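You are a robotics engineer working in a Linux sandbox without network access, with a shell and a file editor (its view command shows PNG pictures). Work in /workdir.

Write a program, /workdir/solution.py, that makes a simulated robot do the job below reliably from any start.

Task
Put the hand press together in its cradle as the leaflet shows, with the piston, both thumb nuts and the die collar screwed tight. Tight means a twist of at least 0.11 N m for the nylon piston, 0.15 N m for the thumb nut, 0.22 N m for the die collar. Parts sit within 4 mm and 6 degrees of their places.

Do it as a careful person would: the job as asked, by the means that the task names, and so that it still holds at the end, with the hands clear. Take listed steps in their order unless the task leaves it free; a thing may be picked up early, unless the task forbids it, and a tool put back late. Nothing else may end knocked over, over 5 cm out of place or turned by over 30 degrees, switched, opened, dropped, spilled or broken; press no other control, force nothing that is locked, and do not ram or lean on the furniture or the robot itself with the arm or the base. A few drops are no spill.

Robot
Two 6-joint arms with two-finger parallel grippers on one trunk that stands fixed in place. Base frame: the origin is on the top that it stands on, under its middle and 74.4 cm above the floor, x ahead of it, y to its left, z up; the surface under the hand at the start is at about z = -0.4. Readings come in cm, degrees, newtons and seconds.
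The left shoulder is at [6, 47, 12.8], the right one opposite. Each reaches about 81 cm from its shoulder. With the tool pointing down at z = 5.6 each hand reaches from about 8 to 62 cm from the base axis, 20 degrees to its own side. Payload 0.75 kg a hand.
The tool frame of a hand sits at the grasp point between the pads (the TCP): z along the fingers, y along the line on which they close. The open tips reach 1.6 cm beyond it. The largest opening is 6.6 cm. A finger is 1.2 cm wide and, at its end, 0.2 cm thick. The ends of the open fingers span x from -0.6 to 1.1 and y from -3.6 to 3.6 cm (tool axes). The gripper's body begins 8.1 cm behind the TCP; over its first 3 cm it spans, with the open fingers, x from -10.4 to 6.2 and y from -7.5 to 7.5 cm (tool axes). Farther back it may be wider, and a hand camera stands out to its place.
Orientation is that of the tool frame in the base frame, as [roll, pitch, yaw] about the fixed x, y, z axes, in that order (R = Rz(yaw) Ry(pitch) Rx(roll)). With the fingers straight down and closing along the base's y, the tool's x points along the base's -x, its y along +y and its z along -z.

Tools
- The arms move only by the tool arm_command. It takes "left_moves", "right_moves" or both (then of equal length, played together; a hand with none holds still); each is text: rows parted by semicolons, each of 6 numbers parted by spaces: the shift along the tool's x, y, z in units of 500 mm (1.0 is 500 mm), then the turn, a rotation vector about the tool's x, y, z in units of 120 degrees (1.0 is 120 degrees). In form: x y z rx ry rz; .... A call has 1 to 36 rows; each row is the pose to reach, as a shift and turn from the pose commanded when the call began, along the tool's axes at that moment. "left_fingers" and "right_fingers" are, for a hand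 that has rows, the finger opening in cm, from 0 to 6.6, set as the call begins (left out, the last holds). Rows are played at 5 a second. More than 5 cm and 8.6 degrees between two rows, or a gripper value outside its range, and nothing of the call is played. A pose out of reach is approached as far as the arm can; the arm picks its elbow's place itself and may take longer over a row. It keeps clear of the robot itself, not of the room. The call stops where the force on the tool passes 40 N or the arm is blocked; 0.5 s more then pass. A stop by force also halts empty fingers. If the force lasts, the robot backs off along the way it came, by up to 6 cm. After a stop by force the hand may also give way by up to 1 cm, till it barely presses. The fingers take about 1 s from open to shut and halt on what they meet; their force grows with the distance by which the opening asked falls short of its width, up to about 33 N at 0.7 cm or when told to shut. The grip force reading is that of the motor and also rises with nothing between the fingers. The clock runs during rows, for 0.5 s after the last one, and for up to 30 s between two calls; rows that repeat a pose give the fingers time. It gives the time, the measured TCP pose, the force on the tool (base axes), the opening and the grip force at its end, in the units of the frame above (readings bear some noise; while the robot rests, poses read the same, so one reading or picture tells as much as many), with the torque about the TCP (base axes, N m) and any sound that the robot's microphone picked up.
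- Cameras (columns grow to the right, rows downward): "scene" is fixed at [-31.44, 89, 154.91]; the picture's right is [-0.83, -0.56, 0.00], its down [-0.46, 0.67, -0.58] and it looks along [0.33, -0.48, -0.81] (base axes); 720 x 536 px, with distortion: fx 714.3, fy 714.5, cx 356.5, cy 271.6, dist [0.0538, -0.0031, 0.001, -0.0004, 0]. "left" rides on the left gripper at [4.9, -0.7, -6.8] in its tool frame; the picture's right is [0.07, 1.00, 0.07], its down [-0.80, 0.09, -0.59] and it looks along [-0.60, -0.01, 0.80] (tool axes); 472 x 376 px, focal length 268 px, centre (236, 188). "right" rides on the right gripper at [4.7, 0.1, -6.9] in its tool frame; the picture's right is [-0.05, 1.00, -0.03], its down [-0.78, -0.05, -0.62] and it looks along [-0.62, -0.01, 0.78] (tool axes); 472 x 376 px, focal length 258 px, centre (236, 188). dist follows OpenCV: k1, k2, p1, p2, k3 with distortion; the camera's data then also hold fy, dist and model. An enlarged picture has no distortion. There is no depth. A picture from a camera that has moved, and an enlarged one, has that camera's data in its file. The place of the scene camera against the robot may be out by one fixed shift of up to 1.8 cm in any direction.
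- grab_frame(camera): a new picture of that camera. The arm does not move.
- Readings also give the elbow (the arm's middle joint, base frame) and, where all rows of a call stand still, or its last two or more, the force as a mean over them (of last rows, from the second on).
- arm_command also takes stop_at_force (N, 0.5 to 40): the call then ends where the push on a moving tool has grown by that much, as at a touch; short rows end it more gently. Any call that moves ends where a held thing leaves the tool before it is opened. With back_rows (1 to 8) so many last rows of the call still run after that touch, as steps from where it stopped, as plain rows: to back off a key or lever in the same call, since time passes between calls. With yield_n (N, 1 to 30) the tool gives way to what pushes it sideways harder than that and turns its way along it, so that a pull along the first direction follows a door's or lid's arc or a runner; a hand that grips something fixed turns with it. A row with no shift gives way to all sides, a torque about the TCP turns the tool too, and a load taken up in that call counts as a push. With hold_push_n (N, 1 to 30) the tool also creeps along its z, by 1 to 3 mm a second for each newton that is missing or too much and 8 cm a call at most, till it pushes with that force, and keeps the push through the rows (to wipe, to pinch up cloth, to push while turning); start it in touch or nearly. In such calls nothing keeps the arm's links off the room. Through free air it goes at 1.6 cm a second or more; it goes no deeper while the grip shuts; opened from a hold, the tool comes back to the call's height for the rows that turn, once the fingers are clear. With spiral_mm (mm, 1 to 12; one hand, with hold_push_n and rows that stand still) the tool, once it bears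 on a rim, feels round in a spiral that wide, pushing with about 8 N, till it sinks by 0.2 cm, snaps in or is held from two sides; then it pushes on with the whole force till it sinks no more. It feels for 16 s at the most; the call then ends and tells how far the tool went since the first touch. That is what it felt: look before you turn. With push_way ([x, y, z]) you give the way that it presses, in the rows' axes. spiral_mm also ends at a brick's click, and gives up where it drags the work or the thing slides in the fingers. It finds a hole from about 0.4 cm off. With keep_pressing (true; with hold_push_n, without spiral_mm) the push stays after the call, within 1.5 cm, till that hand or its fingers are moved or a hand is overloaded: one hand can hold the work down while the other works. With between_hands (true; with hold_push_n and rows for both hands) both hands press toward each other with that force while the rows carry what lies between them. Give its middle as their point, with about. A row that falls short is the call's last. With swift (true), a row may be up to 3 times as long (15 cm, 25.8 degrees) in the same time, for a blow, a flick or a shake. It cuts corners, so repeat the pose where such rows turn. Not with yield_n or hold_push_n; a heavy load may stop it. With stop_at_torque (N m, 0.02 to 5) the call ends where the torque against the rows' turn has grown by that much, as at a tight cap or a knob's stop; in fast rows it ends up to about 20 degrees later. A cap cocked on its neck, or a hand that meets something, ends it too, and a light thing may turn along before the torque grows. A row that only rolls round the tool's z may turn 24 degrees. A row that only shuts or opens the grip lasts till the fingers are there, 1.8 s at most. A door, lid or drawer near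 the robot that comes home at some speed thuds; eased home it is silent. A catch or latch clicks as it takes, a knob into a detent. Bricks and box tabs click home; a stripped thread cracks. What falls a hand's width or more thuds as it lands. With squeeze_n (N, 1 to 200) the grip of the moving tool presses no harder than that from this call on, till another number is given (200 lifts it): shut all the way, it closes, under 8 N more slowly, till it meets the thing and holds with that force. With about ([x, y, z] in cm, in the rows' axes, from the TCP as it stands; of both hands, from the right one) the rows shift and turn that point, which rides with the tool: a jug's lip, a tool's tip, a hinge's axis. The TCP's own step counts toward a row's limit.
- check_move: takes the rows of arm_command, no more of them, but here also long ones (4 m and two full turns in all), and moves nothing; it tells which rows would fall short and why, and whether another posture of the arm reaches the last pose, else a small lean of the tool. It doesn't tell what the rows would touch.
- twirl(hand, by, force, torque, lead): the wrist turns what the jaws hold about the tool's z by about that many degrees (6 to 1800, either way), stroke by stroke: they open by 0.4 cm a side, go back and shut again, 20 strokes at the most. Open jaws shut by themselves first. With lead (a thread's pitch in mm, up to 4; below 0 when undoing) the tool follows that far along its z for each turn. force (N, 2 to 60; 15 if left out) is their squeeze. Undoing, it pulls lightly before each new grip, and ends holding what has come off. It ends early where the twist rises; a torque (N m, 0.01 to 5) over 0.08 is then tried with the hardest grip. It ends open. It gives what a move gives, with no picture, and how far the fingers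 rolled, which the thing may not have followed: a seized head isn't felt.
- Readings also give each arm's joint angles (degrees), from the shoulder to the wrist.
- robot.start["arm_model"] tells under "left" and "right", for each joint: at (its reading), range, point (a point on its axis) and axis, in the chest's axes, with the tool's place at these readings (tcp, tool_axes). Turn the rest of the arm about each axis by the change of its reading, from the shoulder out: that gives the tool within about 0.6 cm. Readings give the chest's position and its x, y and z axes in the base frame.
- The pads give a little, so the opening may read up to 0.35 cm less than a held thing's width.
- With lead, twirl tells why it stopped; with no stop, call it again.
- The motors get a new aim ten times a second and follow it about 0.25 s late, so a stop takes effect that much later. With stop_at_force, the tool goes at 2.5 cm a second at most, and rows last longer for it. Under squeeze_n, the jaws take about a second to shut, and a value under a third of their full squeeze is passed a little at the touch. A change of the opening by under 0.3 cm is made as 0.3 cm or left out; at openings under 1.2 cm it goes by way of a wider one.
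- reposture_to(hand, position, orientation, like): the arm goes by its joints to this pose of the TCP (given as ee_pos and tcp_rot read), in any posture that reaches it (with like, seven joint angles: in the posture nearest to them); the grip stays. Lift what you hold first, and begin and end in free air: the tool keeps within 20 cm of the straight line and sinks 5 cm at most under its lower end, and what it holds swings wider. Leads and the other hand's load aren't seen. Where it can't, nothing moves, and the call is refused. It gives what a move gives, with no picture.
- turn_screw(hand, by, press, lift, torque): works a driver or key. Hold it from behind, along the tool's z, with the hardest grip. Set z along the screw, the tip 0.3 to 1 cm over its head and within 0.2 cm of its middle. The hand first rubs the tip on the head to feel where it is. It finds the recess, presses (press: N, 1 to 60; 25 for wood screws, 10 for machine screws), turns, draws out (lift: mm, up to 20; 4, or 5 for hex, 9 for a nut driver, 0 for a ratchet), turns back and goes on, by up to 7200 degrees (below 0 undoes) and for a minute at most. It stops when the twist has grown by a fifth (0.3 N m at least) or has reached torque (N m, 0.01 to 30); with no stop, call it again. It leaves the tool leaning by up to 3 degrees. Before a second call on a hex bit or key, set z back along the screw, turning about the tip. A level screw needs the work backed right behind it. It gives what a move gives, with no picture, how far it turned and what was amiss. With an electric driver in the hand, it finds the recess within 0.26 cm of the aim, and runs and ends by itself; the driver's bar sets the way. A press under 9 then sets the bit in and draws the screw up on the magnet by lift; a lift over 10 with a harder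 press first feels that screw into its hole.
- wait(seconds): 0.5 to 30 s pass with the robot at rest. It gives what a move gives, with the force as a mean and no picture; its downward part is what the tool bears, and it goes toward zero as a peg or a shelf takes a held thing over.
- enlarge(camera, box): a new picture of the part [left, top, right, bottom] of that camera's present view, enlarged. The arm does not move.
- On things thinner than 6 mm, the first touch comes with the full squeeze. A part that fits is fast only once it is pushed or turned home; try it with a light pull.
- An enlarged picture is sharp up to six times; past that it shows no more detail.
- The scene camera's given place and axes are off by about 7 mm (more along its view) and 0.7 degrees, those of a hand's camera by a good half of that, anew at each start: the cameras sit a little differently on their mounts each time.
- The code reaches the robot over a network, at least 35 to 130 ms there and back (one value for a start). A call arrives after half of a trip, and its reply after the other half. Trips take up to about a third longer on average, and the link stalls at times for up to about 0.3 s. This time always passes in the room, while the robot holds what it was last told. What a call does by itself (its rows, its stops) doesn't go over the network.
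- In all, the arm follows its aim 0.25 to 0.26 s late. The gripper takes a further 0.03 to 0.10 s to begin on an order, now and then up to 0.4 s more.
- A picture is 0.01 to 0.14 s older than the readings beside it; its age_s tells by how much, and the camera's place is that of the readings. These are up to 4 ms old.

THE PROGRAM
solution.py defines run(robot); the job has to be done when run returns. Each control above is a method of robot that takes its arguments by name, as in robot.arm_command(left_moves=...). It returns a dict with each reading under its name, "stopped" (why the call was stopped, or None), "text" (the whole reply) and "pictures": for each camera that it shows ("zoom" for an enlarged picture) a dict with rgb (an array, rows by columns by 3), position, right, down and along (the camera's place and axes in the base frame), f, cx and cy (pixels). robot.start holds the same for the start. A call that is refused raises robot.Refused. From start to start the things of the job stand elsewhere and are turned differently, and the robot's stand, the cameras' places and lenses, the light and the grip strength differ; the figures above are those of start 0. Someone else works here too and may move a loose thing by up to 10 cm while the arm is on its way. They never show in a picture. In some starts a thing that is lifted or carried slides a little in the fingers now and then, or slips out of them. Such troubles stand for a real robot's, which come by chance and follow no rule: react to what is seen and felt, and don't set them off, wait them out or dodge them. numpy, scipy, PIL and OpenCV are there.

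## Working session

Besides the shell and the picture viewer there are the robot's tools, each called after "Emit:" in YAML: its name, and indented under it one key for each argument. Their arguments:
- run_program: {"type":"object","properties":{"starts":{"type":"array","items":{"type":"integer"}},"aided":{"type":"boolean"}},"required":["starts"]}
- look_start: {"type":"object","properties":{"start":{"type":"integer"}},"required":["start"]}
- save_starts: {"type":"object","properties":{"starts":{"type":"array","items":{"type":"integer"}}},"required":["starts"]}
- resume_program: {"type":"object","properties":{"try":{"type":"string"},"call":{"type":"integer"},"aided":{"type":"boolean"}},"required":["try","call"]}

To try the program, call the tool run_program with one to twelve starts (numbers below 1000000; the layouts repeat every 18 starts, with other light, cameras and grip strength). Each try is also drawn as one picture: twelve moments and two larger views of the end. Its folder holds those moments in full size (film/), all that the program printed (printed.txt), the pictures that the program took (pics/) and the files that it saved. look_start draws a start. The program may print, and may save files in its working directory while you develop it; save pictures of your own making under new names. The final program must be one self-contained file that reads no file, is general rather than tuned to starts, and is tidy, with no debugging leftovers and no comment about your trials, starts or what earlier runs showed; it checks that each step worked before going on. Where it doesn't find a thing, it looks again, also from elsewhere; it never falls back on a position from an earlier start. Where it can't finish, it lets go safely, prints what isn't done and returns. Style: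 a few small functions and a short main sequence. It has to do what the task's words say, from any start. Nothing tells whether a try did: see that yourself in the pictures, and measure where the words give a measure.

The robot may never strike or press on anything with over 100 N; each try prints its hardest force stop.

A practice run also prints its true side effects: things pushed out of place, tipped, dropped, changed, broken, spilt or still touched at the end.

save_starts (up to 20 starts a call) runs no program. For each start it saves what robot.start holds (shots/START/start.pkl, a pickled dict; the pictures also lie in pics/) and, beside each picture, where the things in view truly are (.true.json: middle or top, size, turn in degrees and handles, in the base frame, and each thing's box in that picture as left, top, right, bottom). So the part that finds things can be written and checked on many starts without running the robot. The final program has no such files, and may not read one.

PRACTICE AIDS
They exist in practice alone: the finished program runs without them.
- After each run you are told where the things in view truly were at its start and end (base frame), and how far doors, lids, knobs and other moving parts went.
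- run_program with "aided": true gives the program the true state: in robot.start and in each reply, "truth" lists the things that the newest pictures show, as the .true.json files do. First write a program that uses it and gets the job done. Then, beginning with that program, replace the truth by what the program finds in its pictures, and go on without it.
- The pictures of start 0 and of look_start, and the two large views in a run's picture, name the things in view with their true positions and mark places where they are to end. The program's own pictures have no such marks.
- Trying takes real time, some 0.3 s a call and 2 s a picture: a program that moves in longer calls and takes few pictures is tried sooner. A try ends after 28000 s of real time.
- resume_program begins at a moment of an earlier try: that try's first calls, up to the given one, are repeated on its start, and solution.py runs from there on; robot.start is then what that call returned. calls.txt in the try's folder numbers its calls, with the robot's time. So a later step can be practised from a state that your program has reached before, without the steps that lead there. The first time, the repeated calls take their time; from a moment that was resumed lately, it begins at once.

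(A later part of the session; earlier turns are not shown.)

View /tmp/a.png

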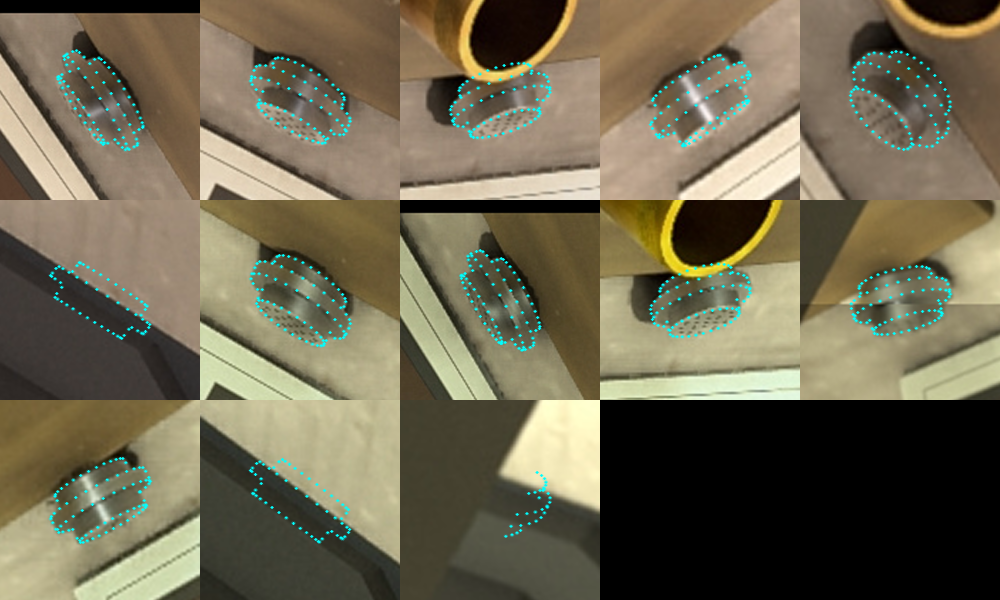

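```bash
cd /workdir && ls && ls src dev && wc -l src/*
```

```text
build.py
dev
ed.py
exp
mk.sh
pics
runs
shots
solution.py
src
start0
truth_all.py
dev:
__pycache__
base.py
cal
cal_old
calls.py
core.py
data.py
dims.py
dims2.py
fake.py
fakeall.sh
kin.py
kin2.py
kin3.py
kin4.py
lab.py
p.sh
q1.py
q2.py
q3.py
q4.py
q5.py
q6.py
q7.py
see.py
sfm.py
shape.py
show.py
sol.py
src_038
src_039
src_040
src_old
t_acc.py
t_all.py
t_big.py
t_board.py
t_cal.py
t_col.py
t_cradle.py
t_die.py
t_fric.py
t_fric2.py
t_leaf.py
t_load.py
t_ortho.py
t_plot.py
t_rank.py
t_ring.py
t_slip.py
t_small.py
t_spin.py
t_survey.py
t_way.py
t_x.py
trace.py

src:
10_geometry.py
20_shapes.py
30_arm.py
40_calibration.py
50_fitting.py
55_search.py
60_moving.py
65_looking.py
70_planning.py
75_handling.py
80_assembly.py
  101 src/10_geometry.py
  117 src/20_shapes.py
  221 src/30_arm.py
   93 src/40_calibration.py
  102 src/50_fitting.py
  113 src/55_search.py
   99 src/60_moving.py
  132 src/65_looking.py
  111 src/70_planning.py
  249 src/75_handling.py
  157 src/80_assembly.py
 1495 total
```

```bash
cd /workdir && cat src/10_geometry.py src/20_shapes.py src/30_arm.py
```

```text
"""Puts the hand press together in its cradle.

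Lengths are in cm and angles in degrees; a pose is a 4 x 4 matrix in the base frame.
The arms first calibrate themselves on pictures of the bench. Every part is then found,
and measured again in the hand, by fitting its edges to the hand cameras' pictures.
"""
import itertools

import cv2
import numpy as np
from numpy.linalg import inv, norm
from scipy.ndimage import map_coordinates
from scipy.optimize import least_squares
from scipy.spatial import ConvexHull
from scipy.spatial.transform import Rotation

UP = np.array([0.0, 0.0, 1.0])
DOWN = np.diag([-1.0, 1.0, -1.0])


class Trouble(Exception):
    """A step did not work out."""


# ---------------------------------------------------------------- geometry

def pose(place=(0, 0, 0), turn=np.eye(3)):
    T = np.eye(4)
    T[:3, :3], T[:3, 3] = turn, place
    return T


def rot(vector):
    return cv2.Rodrigues(np.radians(np.asarray(vector, float)))[0]


def rx(angle):
    return rot([angle, 0, 0])


def ry(angle):
    return rot([0, angle, 0])


def rz(angle):
    return rot([0, 0, angle])


def rotvec(T):
    return Rotation.from_matrix(T[:3, :3]).as_rotvec(degrees=True)


def unit(v):
    return np.asarray(v, float) / (norm(v, axis=-1, keepdims=True) + 1e-12)


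def apply(T, points):
    return np.asarray(points, float) @ T[:3, :3].T + T[:3, 3]


def moved(T, shift=(0, 0, 0), turn=(0, 0, 0), about=None):
    """The pose turned about a point (its own origin by default) and shifted, in base axes."""
    about = T[:3, 3] if about is None else about
    R = rot(turn)
    return pose(about + shift - R @ about, R) @ T


def raised(T, height):
    return moved(T, UP * height)


def line(A, B, pace):
    """Poses from A to B, at most pace apart."""
    shift, turn = B[:3, 3] - A[:3, 3], rotvec(B @ inv(A))
    count = int(np.clip(np.ceil(max(norm(shift) / pace, norm(turn) / 6)), 1, 35))
    return [moved(A, shift * k, turn * k) for k in np.linspace(0, 1, count + 1)]


def gap(A, B, lever=6):
    """How far two poses are apart, with their turn counted at the end of a lever."""
    return max(norm(A[:3, 3] - B[:3, 3]), lever * np.radians(norm(rotvec(A @ inv(B)))))


def heading(v):
    return np.degrees(np.arctan2(v[1], v[0]))


def wrapped(angle, period=360):
    return (angle + period / 2) % period - period / 2


def tilt(T):
    return np.degrees(np.arccos(np.clip(T[2, 2], -1, 1)))


def swing(a, b):
    """The rotation vector that takes direction a to direction b."""
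    axis = np.cross(a, b)
    return unit(axis) * np.degrees(np.arctan2(norm(axis), a @ b))


# ---------------------------------------------------------------- shapes

def circle(r, z, x=0.0, y=0.0):
    a = np.linspace(0, 2 * np.pi, 28 if r > 0.6 else 12, endpoint=False)
    return np.c_[x + r * np.cos(a), y + r * np.sin(a), np.full(len(a), z)]


def rod(r, low, high, x=0.0, y=0.0):
    return np.vstack([circle(r, low, x, y), circle(r, high, x, y)])


def pin(r, low, high, chamfer, x=0.0):
    return np.vstack([rod(r, low, high - 2 * chamfer, x), circle(r - chamfer, high, x)])


def slab(half_outline, low, high):
    return np.array([(x, s * y, z) for x, y in half_outline for s in (1, -1) for z in (low, high)])


def pair(piece, mirror=(-1, 1, 1)):
    return [piece, piece * mirror]


class Shape:
    """Convex pieces and the rims of their holes (points, piece, facing), with edge samples."""

    def __init__(self, pieces, rims=(), spacing=0.25):
        self.pieces, self.corners = pieces, np.vstack(pieces)
        self.middle, self.half = (self.corners.max(0) + self.corners.min(0)) / 2, np.ptp(self.corners, axis=0) / 2
        self.planes, edges = [], []
        for k, points in enumerate(pieces):
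            hull = ConvexHull(points)
            normals = hull.equations[:, :3]
            self.planes.append(np.unique(hull.equations.round(5), axis=0))
            for f, (corners, others) in enumerate(zip(hull.simplices, hull.neighbors)):
                edges += [np.r_[points[corners[c - 1]], points[corners[c - 2]], normals[f], normals[g], k, 0]
                          for c, g in enumerate(others) if g > f and normals[f] @ normals[g] < 0.9999]
        for points, k, facing in rims:
            edges += [np.r_[a, b, UP * facing, UP * facing, k, 1]
                      for a, b in zip(points, np.roll(points, 1, axis=0))]
        edges = np.array(edges)
        length = norm(edges[:, 3:6] - edges[:, :3], axis=1)
        count = np.maximum(1, np.round(length / spacing)).astype(int)
        share = np.concatenate([(np.arange(n) + 0.5) / n for n in count])[:, None]
        start, end, self.side_a, self.side_b, flags = np.hsplit(np.repeat(edges, count, axis=0), [3, 6, 9, 12])
        self.points = start + share * (end - start)
        self.along = unit(end - start)
        self.length = np.repeat(length / count, count)
        self.piece = flags[:, 0]
        self.sharp = ((self.side_a * self.side_b).sum(1) < 0.85) | (flags[:, 1] > 0)

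    def hides(self, eye, points, own=-1, margin=0.01):
        hidden = np.zeros(len(points), bool)
        for k, planes in enumerate(self.planes):
            a = planes[:, :3] @ eye + planes[:, 3] - margin
            b = points @ planes[:, :3].T + planes[:, 3] - margin
            t = a / (a - b + 1e-12)
            enter = np.where(a > 0, np.where(b > 0, 2, t), 0).max(1)
            leave = np.where((a <= 0) & (b > 0), t, 1).min(1)
            hidden |= (enter < leave) & (own != k)
        return hidden

    def visible(self, eye):
        """Indices of the samples that show as edges from this point."""
        sight = unit(eye - self.points)
        a, b = (self.side_a * sight).sum(1), (self.side_b * sight).sum(1)
        k = np.flatnonzero((a * b < 0) | (self.sharp & (a > 0.05) & (b > 0.05)))
        return k[~self.hides(eye, self.points[k], self.piece[k])]

    def distance(self, points):
        return np.min([(points @ p[:, :3].T + p[:, 3]).max(-1) for p in self.planes], axis=0)


BAR = 1.24
BAR_PIECES = [slab([(-7.06, 1.27), (-1.98, 3.2), (1.98, 3.2), (7.06, 1.27)], 0, BAR),
              *pair(slab([(7.06, 1.27), (8.49, 1.05)], 0, BAR)),
              *pair(slab([(8.49, 1.05), (13.39, 1.05), (13.68, 0.76)], 0, BAR))]
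POST = np.array([(x, y, z) for x in (10.95, 13.02)
                 for y, z in ((1.17, 2.74), (2.49, 2.74), (2.49, 9.08), (1.44, 9.08), (1.17, 8.35))])
END_STOP = np.vstack([slab([(13.82, 1.89), (14.96, 1.89)], 2.74, 5.15),
                      slab([(14.08, 1.89), (14.96, 1.89)], 5.15, 5.87)])
STUD_X = 4.9
SHAPES = {
    "cradle": Shape([slab([(-15.6, 5.2), (15.6, 5.2)], 0, 0.42), slab([(-15.08, 4.22), (15.08, 4.22)], 0.42, 2.74),
                     *pair(POST), *pair(POST * (1, -1, 1)), *pair(END_STOP),
                     *pair(slab([(10.95, 1.17), (13.02, 1.17)], 2.74, 4.16))], spacing=0.5),
    "pale bar": Shape(BAR_PIECES + [rod(0.32, BAR, 2.5)], spacing=0.35),
    "dark bar": Shape(BAR_PIECES, [(circle(r, BAR, x), 0, 1) for r, x in ((1.53, 0), (0.35, STUD_X), (0.35, -STUD_X))],
                      spacing=0.35),
    "piston": Shape([rod(1.62, 0, 1.28), pin(1.08, 1.28, 6.6, 0.16)], [(circle(0.38, 0), 0, -1)]),
    "barrel": Shape([slab([(-5.93, 0.75), (-1.12, 2.07), (1.12, 2.07), (5.93, 0.75)], 0, 0.3),
                     pin(1.46, 0.3, 6.22, 0.1), *pair(pin(0.29, 0.3, 2.72, 0.11, STUD_X))],
                    [(circle(1.16, 6.22), 1, 1), (circle(1.16, 0), 0, -1)]),
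    "nut": Shape([rod(0.7, 0, 0.45), rod(1.07, 0.45, 1.49)], [(circle(0.31, 1.49), 1, 1), (circle(0.31, 0), 0, -1)]),
    "die": Shape([rod(1.05, 0, 0.49), rod(1.42, 0.49, 0.87), rod(1.02, 0.87, 1.4)]),
    "collar": Shape([rod(1.92, 0, 1.58)], [(circle(1.1, 1.58), 0, 1), (circle(1.47, 0), 0, -1)]),
    "board": Shape([slab([(-11.35, 9.95), (11.35, 9.95)], 0, 0.78), rod(0.8, 0.78, 2.3, -1.8, 5), rod(0.27, 0.78, 2.3, 8.1, 5)],
                   spacing=0.5),
    "rack": Shape([slab([(-18.5, 14), (18.5, 14)], 0, 1.4)], spacing=9),
    "robot": Shape([rod(5.5, 0, 3), rod(3, 3, 60), *pair(rod(6, 0, 20, 6, 47), (1, -1, 1)),
                    *pair(slab([(-9, 9), (14.5, 9)], -1, -0.3) + (0, 47, 0), (1, -1, 1))], spacing=9),
    "leaflet": Shape([np.array([(x, y, z) for x in (-21, 21) for y, z in ((-9.65, 0), (5.5, 0), (5.5, 26.5))])], spacing=1),
}
TINTS = {"barrel": (0.25, 0.25, -0.5), "collar": (0.5, 0.5, -1), "nut": (0.5, 0.5, -1), "piston": (-1.5, 0, 1.7),
         "pale bar": (0.1, 0.1, 0.1), "dark bar": (-0.4, -0.4, 0)}
LEVEL = ("cradle", "board", "leaflet")
ROUND = ("piston", "nut", "die", "collar")
FAINT = ("piston", "die", "cradle")
FINGER = Shape([np.array([(x, y, 1.58) for x in (-0.17, 0.85) for y in (0, 0.2)]
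                         + [(-1.55, 0, -6), (2.65, 0, -6), (-2.9, 2.1, -4.7), (2.9, 2.1, -4.7)])], spacing=0.4)
PALM = np.vstack([np.mgrid[x0:x1:4j, -y:y:(2 + int(y)) * 1j, z0:z1:3j].reshape(3, -1).T for x0, x1, y, z0, z1 in (
    (-2.2, 2.2, 7.5, -9.6, -6.8), (-4, 2.5, 3.3, -22, -9.6), (4.2, 6.2, 1, -9, -6.9), (-11.5, -6, 3.6, -14.3, -9.5))])
FINGER_OUTLINE = np.vstack([np.linspace((-0.2, 0, 1.45), (-0.98, 0, -3), 8),
                            np.linspace((-0.05, 0, 1.58), (0.75, 0, 1.58), 6),
                            np.linspace((0.89, 0.25, 1.3), (1.63, 0.98, -1.6), 8)])


# ---------------------------------------------------------------- arms and cameras

JOINTS = [0, 1, 3, 4, 5, 6]
WIDE = 6.6


def camera_pose(picture):
    axes = np.c_[picture["right"], picture["down"], picture["along"]]
    return pose(picture["position"], Rotation.from_matrix(axes).as_matrix())


def rows_for(steps):
    return "; ".join(" ".join(f"{v:.6f}" for v in np.r_[T[:3, 3] / 50, rotvec(T) / 120]) for T in steps)


def finger_poses(tool, opening):
    return [tool @ pose((0, side * opening / 2, 0), np.diag([1, side, 1])) for side in (1, -1)]


def hand_points(opening):
    return np.vstack([PALM] + [apply(T, FINGER.points[::2]) for T in finger_poses(np.eye(4), opening)])


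class View:
    """A hand camera's picture with the true poses of the camera and the tool."""

    def __init__(self, arm, picture, rgb):
        self.arm, self.joints, self.opening, self.rgb = arm, arm.joints, arm.opening, rgb
        self.read = camera_pose(picture) @ inv(arm.given_mount)
        f = picture["f"]
        self.lens = np.array([[f, 0, picture["cx"] - 0.5], [0, f, picture["cy"] - 0.5], [0, 0, 1]])
        self.locate()

    def locate(self):
        self.tool = self.arm.correction(self.joints) @ self.read
        self.camera = self.tool @ self.arm.mount
        self.eye = self.camera[:3, 3]
        self.matrix = self.lens @ inv(self.camera)[:3]

    def project(self, points):
        p = points @ self.matrix[:, :3].T + self.matrix[:, 3]
        return p[..., :2] / np.maximum(p[..., 2:], 0.5)

    def shows(self, points):
        """Which points lie in the picture and not behind a finger."""
        u = self.project(points)
        shown = (u > 3).all(1) & (u < np.array(self.rgb.shape[1::-1]) - 4).all(1)
        for T in finger_poses(self.tool, self.opening):
            shown &= ~FINGER.hides(apply(inv(T), self.eye), apply(inv(T), points), margin=0.08)
        return shown

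    def flattened(self, image, corner, cell, size):
        """The image laid on a level grid that begins at corner, and where it is valid."""
        H = self.matrix @ np.array([[cell, 0, corner[0]], [0, cell, corner[1]], [0, 0, corner[2]], [0, 0, 1]])
        clear = np.ones(self.rgb.shape[:2], np.uint8)
        for T in finger_poses(self.tool, self.opening):
            outline = cv2.convexHull(self.project(apply(T, FINGER.points)).astype(np.int32))
            cv2.fillConvexPoly(clear, outline, 0)
            cv2.polylines(clear, [outline], True, 0, 16)
        flat, valid = (cv2.warpPerspective(a, H, size, flags=cv2.INTER_LINEAR | cv2.WARP_INVERSE_MAP)
                       for a in (image, clear))
        ahead = H[2, 0] * np.arange(size[0]) + H[2, 1] * np.arange(size[1])[:, None] + H[2, 2] > 1
        return flat, (valid > 0) & ahead


class Arm:
    """One arm. Its joints and its camera are not quite where they read; `errors` holds by how much.

    `load` is the thing in its hand and `held` is that thing's pose as seen from the tool.
    """

    def __init__(self, robot, side):
        self.robot, self.side = robot, side
        self.sign = 1 if side == "left" else -1
        model, chest = robot.start["arm_model"][side], np.array(robot.start["chest position"])
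        self.rest, self.limits = np.array(model["at"])[JOINTS], np.array(model["range"])[JOINTS]
        self.axes, self.pivots = unit(np.array(model["axis"])[JOINTS]), np.array(model["point"])[JOINTS] + chest
        self.rest_tool = pose(model["tcp"] + chest, Rotation.from_matrix(np.transpose(model["tool_axes"])).as_matrix())
        self.wrist_point = apply(inv(self.rest_tool), self.pivots[4])
        self.span = norm(self.pivots[2] - self.pivots[1]) + norm(self.pivots[4] - self.pivots[2])
        self.errors, self.load, self.held = np.zeros(12), None, None
        self.take(robot.start)
        picture = robot.start["pictures"][side]
        self.given_mount = inv(self.read) @ camera_pose(picture)
        self.focal, self.frame = picture["f"], np.array(picture["rgb"].shape[1::-1])

    def take(self, reply):
        angles = Rotation.from_euler("xyz", reply[self.side + "_tcp_rot"], degrees=True)
        self.read = pose(reply[self.side + "_ee_pos"], angles.as_matrix())
        self.joints = np.array(reply[self.side + "_joint angles"])[JOINTS]
        self.opening, self.wrist = reply[self.side + "_opening"], -self.sign * self.joints[5]
        self.push = reply[self.side + "_ft_force"][2]
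        self.twist = -self.read[:3, 2] @ reply[self.side + "_torque"]

    @property
    def tool(self):
        return self.correction(self.joints) @ self.read

    @property
    def mount(self):
        return pose(self.errors[6:9], rot(self.errors[9:])) @ self.given_mount

    def bearing(self, point):
        return heading(point - self.pivots[0])

    def chain(self, joints):
        T, axes, pivots = np.eye(4), [], []
        for axis, pivot, angle in zip(self.axes, self.pivots, joints - self.rest):
            axes.append(T[:3, :3] @ axis)
            pivots.append(apply(T, pivot))
            T = T @ moved(np.eye(4), turn=axis * angle, about=pivot)
        return T @ self.rest_tool, np.array(axes), np.array(pivots)

    def correction(self, joints):
        """From the tool pose that is read to the true one."""
        return self.chain(joints + self.errors[:6])[0] @ inv(self.chain(joints)[0])

    def stretch(self, target):
        """The share of its length to which the arm is stretched at a tool pose."""
        return norm(apply(target, self.wrist_point) - self.pivots[1]) / self.span

    def solve(self, target, spare=8):
        """Joint readings for a true tool pose, or None if it is out of reach."""
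        if self.stretch(target) > 1:
            return None
        bearing = self.bearing(target[:3, 3])
        joints = np.array([-self.sign * bearing, 0, 90, 0, 90, self.sign * wrapped(heading(-target[:3, 0]) - bearing)])
        for _ in range(25):
            T, axes, pivots = self.chain(joints)
            miss = np.r_[target[:3, 3] - T[:3, 3], 0.3 * rotvec(target @ inv(T))]
            if norm(miss) < 0.003:
                joints -= self.errors[:6]
                inside = (joints > self.limits[:, 0] + spare) & (joints < self.limits[:, 1] - spare)
                return joints if inside.all() and joints[4] > 15 else None
            J = np.r_[np.radians(np.cross(axes, T[:3, 3] - pivots)).T, 0.3 * axes.T]
            step = np.linalg.solve(J.T @ J + 1e-4 * np.eye(6), J.T @ miss)
            joints += step * min(1, 25 / abs(step).max())
        return None

    def allows(self, target):
        """Whether the tool can be at this pose without coming too near the arm's own foot."""
        if norm(apply(target, hand_points(WIDE)) - self.pivots[0] * (1, 1, 0), axis=1).min() > 18:
            return True
        step = inv(self.read) @ self.reading_for(raised(target, -0.5))
        return "no clear posture" not in self.robot.check_move(**{self.side + "_moves": rows_for([step])})["text"]

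    def play(self, steps, opening=None, **options):
        """One arm command; the steps are poses as seen from the tool. Tells whether a rising twist ended it."""
        if opening is not None:
            options[self.side + "_fingers"] = float(np.clip(opening, 0, WIDE))
        reply = self.robot.arm_command(**{self.side + "_moves": rows_for(steps)}, **options)
        self.take(reply)
        if self.load:
            self.load.pose = self.tool @ self.held
        if reply["stopped"] and "torque grew" not in reply["stopped"]:
            raise Trouble(f"the {self.side} arm was stopped: {reply['stopped']}")
        return bool(reply["stopped"])

    def reading_for(self, target):
        joints = self.solve(target, spare=0)
        return inv(self.correction(self.joints if joints is None else joints)) @ target

    def follow(self, poses, opening=None):
        """Along true tool poses, taking the first one for where the tool is."""
        first, *rest = map(self.reading_for, poses)
        self.play([inv(first) @ T for T in rest + rest[-1:]], opening)

    def move(self, target, opening=None, pace=2.0):
        self.follow(line(self.tool, target, pace), opening)

    def nudge(self, target):
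        """Half of the way to a pose, and again while it is far off. The soft joints would jump past a full step."""
        for tolerance in (0.1, 0.25, 0.25, 0.25, 0.3, 0.3):
            miss, turn = (target - self.tool)[:3, 3], rotvec(target @ inv(self.tool))
            if max(norm(miss * (1, 1, 0.7)), norm(turn) / 10) > tolerance:
                self.move(moved(self.tool, miss / 2, turn / 2), pace=0.3)

    def settle(self, target, tolerance):
        """The soft joints stop short, so the rest of the way is asked for again."""
        for _ in range(5):
            if gap(self.tool, target) > tolerance:
                self.move(target, pace=0.8)

    def roll(self, angle, pace=20, **options):
        count = int(abs(angle) / pace) + 1
        return self.play([pose(turn=rz(angle * min(1, k / count))) for k in range(1, count + 3)], **options)

    def route(self, start, end):
        """The tool poses on the way between two sets of joint readings."""
        count = int(2 + max(abs(end - start)[:3].max() / 3, (abs(end - start)[3:].sum() + abs(end - start)[0]) / 7))
        return [self.chain(start + k * (end - start))[0] for k in np.linspace(0, 1, count)]

    def travel(self, joints, opening=None):
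        """Through free air to these joint readings."""
        poses = self.route(self.joints, joints)
        for k in range(0, len(poses) - 1, 24):
            steps = [inv(poses[k]) @ T for T in poses[k + 1:k + 25]]
            self.play(steps + steps[-1:], opening)

    def grip(self, opening, squeeze=200):
        self.play([np.eye(4)] * 4, opening, squeeze_n=squeeze)

    def picture(self, box):
        return self.robot.enlarge(camera=self.side, box=[float(b) for b in box])["pictures"]["zoom"]

    def wide_view(self):
        """The whole field of view at twice the sharpness."""
        w, h = self.frame // 2
        tiles = [[self.picture((i * w, j * h, i * w + w, j * h + h)) for i in (0, 1)] for j in (0, 1)]
        return View(self, tiles[0][0], np.vstack([np.hstack([t["rgb"] for t in row]) for row in tiles]))

    def view_of(self, thing):
        if thing.radius > 10:
            return self.wide_view()
        p = apply(inv(self.tool @ self.mount), thing.middle)
        half = self.frame / 2 * np.clip(self.focal * (0.8 * thing.radius + 1) / max(p[2], 1) / (self.frame[1] / 2), 1 / 6, 1)
        middle = np.clip(self.frame / 2 + self.focal * p[:2] / max(p[2], 1), half, self.frame - half)
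        picture = self.picture(np.r_[middle - half, middle + half])
        return View(self, picture, picture["rgb"])
```

```bash
cd /workdir && cat src/40_calibration.py src/50_fitting.py src/55_search.py
```

```text
# ---------------------------------------------------------------- calibration

def log_image(rgb, blur):
    return cv2.GaussianBlur(np.log(rgb.astype(np.float32) + 12), (0, 0), blur)


def bench_marks(view, cell=0.06, size=800):
    """Specks on the bench: their rough places, their rays in the camera, their descriptors."""
    middle = view.eye[:2] + 8 * unit(view.camera[:2, 2])
    corner = np.r_[middle - cell * size / 2, 0]
    flat, valid = view.flattened(log_image(view.rgb, 0.8).mean(2), corner, cell, (size, size))
    detail = np.clip(128 + 600 * (flat - cv2.GaussianBlur(flat, (0, 0), 12)), 0, 255).astype(np.uint8)
    mask = cv2.erode(valid.astype(np.uint8), np.ones((15, 15)))
    keys, descriptors = cv2.SIFT_create(contrastThreshold=0.02).detectAndCompute(detail, mask)
    best = np.argsort([-key.response for key in keys])[:1200]
    places = corner + cell * np.array([(*keys[k].pt, 0) for k in best]).reshape(-1, 3)
    return places, unit(apply(inv(view.camera), places)), descriptors[best] if len(best) else None


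def shared_marks(views):
    """Rows of (view, other view, ray, other ray) for specks that two pictures share."""
    marks, rows = [bench_marks(view) for view in views], []
    for i, j in itertools.combinations(range(len(views)), 2):
        (place_i, ray_i, look_i), (place_j, ray_j, look_j) = marks[i], marks[j]
        if norm(views[i].eye - views[j].eye) > 36 or min(len(place_i), len(place_j)) < 20:
            continue
        found = [(a.queryIdx, a.trainIdx) for a, b in cv2.BFMatcher().knnMatch(look_i, look_j, k=2)
                 if a.distance < 0.75 * b.distance and norm(place_i[a.queryIdx] - place_j[a.trainIdx]) < 10]
        if len(found) < 12:
            continue
        a, b = np.transpose(found)
        good = cv2.findHomography(place_i[a, :2], place_j[b, :2], cv2.RANSAC, 0.15)[1].ravel() > 0
        if good.sum() >= 12:
            rows += [np.r_[i, j, ray_i[u], ray_j[v]] for u, v in zip(a[good][:60], b[good][:60])]
    return np.array(rows)


def finger_outline(views):
    """The signed distance in pixels from the outline of the open fingers, which all these pictures share."""
    grey = np.percentile([cv2.cvtColor(view.rgb, cv2.COLOR_RGB2GRAY) for view in views], 65, axis=0)
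    grey = cv2.GaussianBlur(grey.astype(np.float32), (0, 0), 1)
    near = np.ones((25, 25))
    dark, light = cv2.erode(grey, near), cv2.dilate(grey, near)
    finger = np.where(light - dark > 25, grey < (dark + light) / 2, grey < 70).astype(np.uint8)
    outside, inside = (cv2.distanceTransform(m, cv2.DIST_L2, cv2.DIST_MASK_PRECISE) for m in (1 - finger, finger))
    return cv2.GaussianBlur(np.where(finger, 0.5 - inside, outside - 0.5), (0, 0), 1)


def finger_misses(view, outline):
    points = np.vstack([apply(T, FINGER_OUTLINE) for T in finger_poses(view.tool, view.opening)])
    return map_coordinates(outline, view.project(points).T[::-1], order=1, mode="nearest")


def tamed(misses, tolerance):
    return np.sign(misses) * tolerance * np.sqrt(np.log1p((misses / tolerance) ** 2))


def calibrate(arms, views):
    """Sets the arms' errors so that the pictures agree on the bench top, and returns its height."""
    rows = shared_marks(views)
    if len(rows) < 500:
        raise Trouble("the bench shows too few marks to calibrate the arms")
    i, j = rows[:, :2].T.astype(int)
    own = [[view for view in views if view.arm is arm] for arm in arms]
    outlines = [finger_outline(v) for v in own]
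    usual = np.r_[np.tile([1, 1, 1, 3, 3, 3, 0.5, 0.5, 0.5, 0.4, 0.4, 0.3], len(arms)), 1]

    def misses(x, tolerance):
        for arm, errors in zip(arms, x[:-1].reshape(-1, 12)):
            arm.errors = errors
        for view in views:
            view.locate()
        cameras = np.array([view.camera for view in views])
        spots, ranges = [], 0
        for k, rays in ((i, rows[:, 2:5]), (j, rows[:, 5:8])):
            rays = np.einsum("nab,nb->na", cameras[k, :3, :3], rays)
            reach = (x[-1] - cameras[k, 2, 3]) / rays[:, 2]
            spots.append(cameras[k, :2, 3] + reach[:, None] * rays[:, :2])
            ranges = ranges - reach / rays[:, 2]
        across = unit(np.cross(cameras[j, :3, 3] - cameras[i, :3, 3], rays)[:, :2])
        gap = (spots[1] - spots[0]) * 1000 / ranges[:, None]
        off = np.r_[(gap * across).sum(1), (gap * across[:, ::-1] * (1, -1)).sum(1)]
        fingers = np.concatenate([finger_misses(v[0], outline) for v, outline in zip(own, outlines)])
        return np.r_[tamed(off, tolerance), 3 * tamed(fingers, 2 * tolerance), 3 * x / usual]

    x = np.zeros(len(usual))
    for tolerance in (20, 3, 0.8):
        x = least_squares(misses, x, args=(tolerance,), max_nfev=15).x
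    if np.median(abs(misses(x, 0.8))) > 1:
        raise Trouble("the arms' calibration does not settle")
    return x[-1]


# ---------------------------------------------------------------- fitting shapes to pictures

STEPS = np.arange(-12, 13)


class Thing:
    """A shape at a pose. `match` tells how well its edges showed in the last fit, from 0 to 1."""

    def __init__(self, name, T, size, match=0.0):
        self.name, self.shape, self.pose, self.size, self.match = name, SHAPES[name], T, size, match
        self.radius, self.misses = norm(self.shape.half) * size, 0

    def at(self, T):
        return Thing(self.name, T, self.size, self.match)

    def outer(self, points):
        return apply(self.pose, np.asarray(points) * self.size)

    def inner(self, points):
        return apply(inv(self.pose), points) / self.size

    @property
    def middle(self):
        return self.outer(self.shape.middle)

    @property
    def bottom(self):
        return self.outer(self.shape.corners)[:, 2].min()

    def doubts(self, seen):
        """Whether a fit is too poor to be this thing. Each time that it is missed, less is asked."""
        return seen.match < max(0.3, (0.35 if self.name in FAINT else 0.46) - 0.04 * self.misses)

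    def edges(self, view, others):
        """The edge samples that the view shows: their places, directions and lengths."""
        k = self.shape.visible(self.inner(view.eye))
        k = k[view.shows(self.outer(self.shape.points[k]))]
        for other in others:
            k = k[~other.shape.hides(other.inner(view.eye), other.inner(self.outer(self.shape.points[k])), margin=-0.03)]
        return self.outer(self.shape.points[k]), self.shape.along[k] @ self.pose[:3, :3].T, self.shape.length[k]


def edge_peaks(view, points, along, reach):
    """Searches the picture across each edge. In search steps: the shift per cm, the peaks, their strength."""
    u = view.project(points)
    tangent = unit(view.project(points + 0.01 * along) - u)
    normal = tangent[:, ::-1] * (1, -1)
    depth = points @ view.matrix[2, :3] + view.matrix[2, 3]
    step = max(0.7, reach * view.lens[0, 0] / np.median(depth) / 10)
    low, high = np.maximum(u.min(0) - 16 * step, 0).astype(int), (u.max(0) + 16 * step).astype(int)
    image = log_image(view.rgb[low[1]:high[1], low[0]:high[0]], max(0.7, 0.6 * step))
    lines = (u - low)[:, None] + step * STEPS[:, None] * normal[:, None]
    profile = sum(cv2.remap(image, (lines + step * k * tangent[:, None]).astype(np.float32), None, cv2.INTER_LINEAR,
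                            borderMode=cv2.BORDER_REPLICATE) for k in (-1.5, 0, 1.5)) / 3
    slope = norm(profile[:, 2:] - profile[:, :-2], axis=2)
    before, here, after = slope[:, :-2], slope[:, 1:-1], slope[:, 2:]
    peaks = STEPS[2:-2] + np.clip((after - before) / (4 * here - 2 * before - 2 * after + 1e-6), -0.5, 0.5)
    strength = np.where((here >= before) & (here > after), here ** 2 / (here ** 2 + 0.1 ** 2), 0)
    shift = normal @ view.matrix[:2, :3] - (normal * u).sum(1)[:, None] * view.matrix[2, :3]
    return shift / (depth[:, None] * step), peaks, strength


def fit(thing, views, slack, reaches, others=(), frame=None):
    """The thing moved onto the pictures' edges.

    slack says how far it may plausibly shift, turn and grow, along and about the axes of frame.
    """
    frame = pose(thing.middle) if frame is None else frame
    axes, x, stiffness = frame[:3, :3], np.zeros(7), 1 / np.square(slack)
    now = thing.at(thing.pose)
    for reach in reaches:
        rows, centre = [], frame[:3, 3] + axes @ x[:3]
        for view in views:
            points, along, length = now.edges(view, others)
            if len(points) > 8:
                shift, peaks, strength = edge_peaks(view, points, along, reach)
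                J = np.c_[shift @ axes, np.radians(np.cross(points - centre, shift)) @ axes,
                          (shift * (points - now.pose[:3, 3])).sum(1)]
                rows.append((J, peaks, strength, length))
        if not rows:
            return Thing(thing.name, thing.pose, thing.size)
        J, peaks, strength, length = map(np.concatenate, zip(*rows))
        change = np.zeros(7)
        for spread in (5, 4, 3, 2.5, 2, 1.5, 1.5):
            pull = strength * np.exp(-0.5 * ((peaks - (J @ change)[:, None]) / spread) ** 2)
            total = pull.sum(1) + 1e-9
            weighted = J.T * (length * total / (total + 0.3) / spread)
            change = np.linalg.solve(weighted @ J + np.diag(stiffness),
                                     weighted @ ((pull * peaks).sum(1) / total) - stiffness * x)
        x += change
        now = Thing(thing.name, moved(now.pose, axes @ change[:3], axes @ change[3:6], centre),
                    now.size * (1 + change[6]), np.average(pull.max(1), weights=length))
    return now


def improved(best, poses, gain, views, slack, reaches, **options):
    """The best fit so far, unless the thing fits better by this gain from one of these poses."""
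    guesses = sorted((fit(best.at(T), views, slack, reaches[:3], **options) for T in poses), key=lambda g: -g.match)
    other = max((fit(guess, views, slack, reaches, **options) for guess in guesses[:3]), key=lambda g: g.match)
    return other if other.match > max(best.match + gain, 0.48) else best


# ---------------------------------------------------------------- searching the bench

class Map:
    """What several views agree on, height by height: level edges, as doubled-angle vectors, and colour."""

    def __init__(self, views, low, high, cell):
        self.views, self.low, self.cell = views, np.array(low, float), cell
        self.size = tuple(int(n) for n in np.subtract(high, low) / cell)
        self.x, self.y = np.meshgrid(*(self.low[k] + cell * np.arange(self.size[k]) for k in (0, 1)))
        self.places = np.c_[self.x.ravel(), self.y.ravel(), np.zeros(self.x.size)]
        self.images = [cv2.convertScaleAbs(log_image(view.rgb, 8 * cell), alpha=80, beta=-196) for view in views]
        self.levels = {}

    def level(self, height):
        z = 4 * self.cell * round(height / (4 * self.cell))
        if z not in self.levels:
            edges, colours, weights = 0, 0, 0.02
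            for view, image in zip(self.views, self.images):
                flat, valid = view.flattened(image, np.r_[self.low, z], self.cell, self.size)
                flat = flat / np.float32(80)
                slope = ((cv2.Sobel(flat, -1, 1, 0) + 1j * cv2.Sobel(flat, -1, 0, 1)) ** 2).sum(2)
                slant = np.hypot(self.x - view.eye[0], self.y - view.eye[1]) / (view.eye[2] - z)
                weight = (cv2.erode(valid.astype(np.uint8), np.ones((3, 3))) / (1 + slant ** 2) ** 2).astype(np.float32)
                edges = edges + weight * slope / (abs(slope) + 0.1)
                colours, weights = colours + weight[..., None] * flat, weights + weight
            self.levels[z] = edges / weights, colours / weights[..., None]
        return self.levels[z]

    def outline_fit(self, thing, cells, free):
        """How well the outline of the thing, seen from above, fits when it is shifted to these cells."""
        k = thing.shape.visible(thing.inner(thing.middle + 60 * UP))
        k = k[thing.outer(thing.shape.points[k])[:, 2] < 8][::1 + len(k) // 120]
        points, along = thing.outer(thing.shape.points[k]), thing.shape.along[k] @ thing.pose[:3, :3].T
        vectors = (-(along[:, 0] - 1j * along[:, 1]) ** 2 * thing.shape.length[k]).astype(np.complex64)
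        offsets = np.round(points[:, :2] / self.cell).astype(int) @ (1, self.size[0])
        return sum(vector * self.level(z)[0].take(cells + offset, mode="clip") * free.take(cells + offset, mode="clip")
                   for vector, offset, z in zip(vectors, offsets, points[:, 2])).real / abs(vectors).sum()

    def colour_fit(self, thing, free):
        """How much each cell stands out from its surroundings: in the thing's colour, or else as a spot."""
        colour = self.level(thing.middle[2])[1]
        colour = (colour - cv2.medianBlur((80 * colour).astype(np.uint8), 45) / 80) * free[..., None]
        if thing.name != "die":
            return cv2.GaussianBlur(colour @ TINTS.get(thing.name, (0, 0, 0)), (0, 0), 5).ravel()
        contrast = cv2.GaussianBlur(norm(colour, axis=2), (0, 0), 5)
        beside = [np.roll(contrast, step, (0, 1)) + np.roll(contrast, -step, (0, 1))
                  for step in (18 * circle(1, 0)[:14, :2]).astype(int)]
        return (2 * contrast - np.max(beside, axis=0)).ravel()

    def candidates(self, guesses, known):
        """Places for a thing, the likeliest first, each with its likeliest guesses and a score."""
        taken = np.zeros(self.size[::-1], np.uint8)
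        for outline in (other.outer(piece)[:, :2] for other in known for piece in other.shape.pieces):
            cv2.fillConvexPoly(taken, cv2.convexHull(((outline - self.low) / self.cell).astype(np.int32)), 1)
        free = cv2.dilate(taken, np.ones((5, 5))) == 0
        colour = self.colour_fit(guesses[0], free) - taken.ravel()
        cells = np.flatnonzero(colour >= np.sort(colour)[-30000:][0])
        colour, places = np.minimum(colour[cells], 0.3), self.places[cells]
        scores = np.array([self.outline_fit(guess, cells, free) + colour for guess in guesses], np.float32)
        peaks = scores.max(0)
        while peaks.max() > -1:
            best = peaks.argmax()
            distance = norm(places - places[best], axis=1) / self.cell
            local, spots = scores[:, distance < 4], places[distance < 4]
            yield [guesses[k].at(moved(guesses[k].pose, spots[local[k].argmax()]))
                   for k in np.argsort(-local.max(1))[:5]], (colour[best] + local.max()) / 2
            peaks[distance < 10] = -1


def resting(name, size, turn, height):
    """The thing turned like this over the origin, with its lowest point at this height."""
    shape = SHAPES[name]
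    place = -turn @ shape.middle * size
    place[2] = height - size * (shape.corners @ turn[2]).min()
    return Thing(name, pose(place, turn), size)


def guesses_for(name, size, floors):
    """The ways in which a thing may be lying at these heights."""
    def spun(step, tilts=(0,), span=360):
        return [rz(a) @ ry(t) for t in tilts for a in range(0, span, step)]

    turns = {
        "cradle": spun(3, span=180), "pale bar": spun(3, span=180), "dark bar": spun(3, span=180),
        "leaflet": [rz(a) for a in range(-140, -40, 2)],
        "board": [rz(a) for a in range(-160, -20, 3)],
        "barrel": spun(6, span=180) + [turn @ rx(t) for turn in spun(10) for t in (12, 96)],
        "piston": spun(360) + spun(10, (90, 96, 104)),
        "die": spun(360) + spun(30, (20, 38, 55, 90)),
    }.get(name, spun(360, (0, 180)) + spun(30, (20, 38, 90)))
    sizes = [size] if size else [0.92, 0.96, 1.0, 1.04, 1.08]
    return [resting(name, s, turn, floor) for s in sizes for turn in turns for floor in floors]


def nearest_views(views, thing, count):
    share = np.array([view.shows(thing.outer(thing.shape.points[::5])).mean() for view in views])
    distance = np.array([norm(view.eye - thing.middle) for view in views])
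    return [views[k] for k in np.argsort(-share / distance)[:count] if share[k] > 0.2]


def search(name, size, floors, chart, known):
    """The best match on the map for a thing, away from the known ones."""
    slack = ([1, 1, 0.2, 0.3, 0.3, 3] if name in LEVEL else [0.7, 0.7, 0.5, 12, 12, 10]) + [0.001 if size else 0.05]
    reaches = chart.cell * np.array([3, 2.5, 2, 1.3, 1, 0.7])
    found = []
    for count, (guesses, score) in zip(range(30), chart.candidates(guesses_for(name, size, floors), known)):
        if count >= 3 and (name in LEVEL or max(thing.match for thing, _ in found) > 0.58):
            break
        views = nearest_views(chart.views, guesses[0], 5)
        found += [(fit(guess, views, slack, reaches), score) for guess in guesses[:1 if name in LEVEL else 5]]
    return max(found, key=lambda f: f[0].match + f[1] + 0.04 * f[0].pose[2, 2])[0]
```

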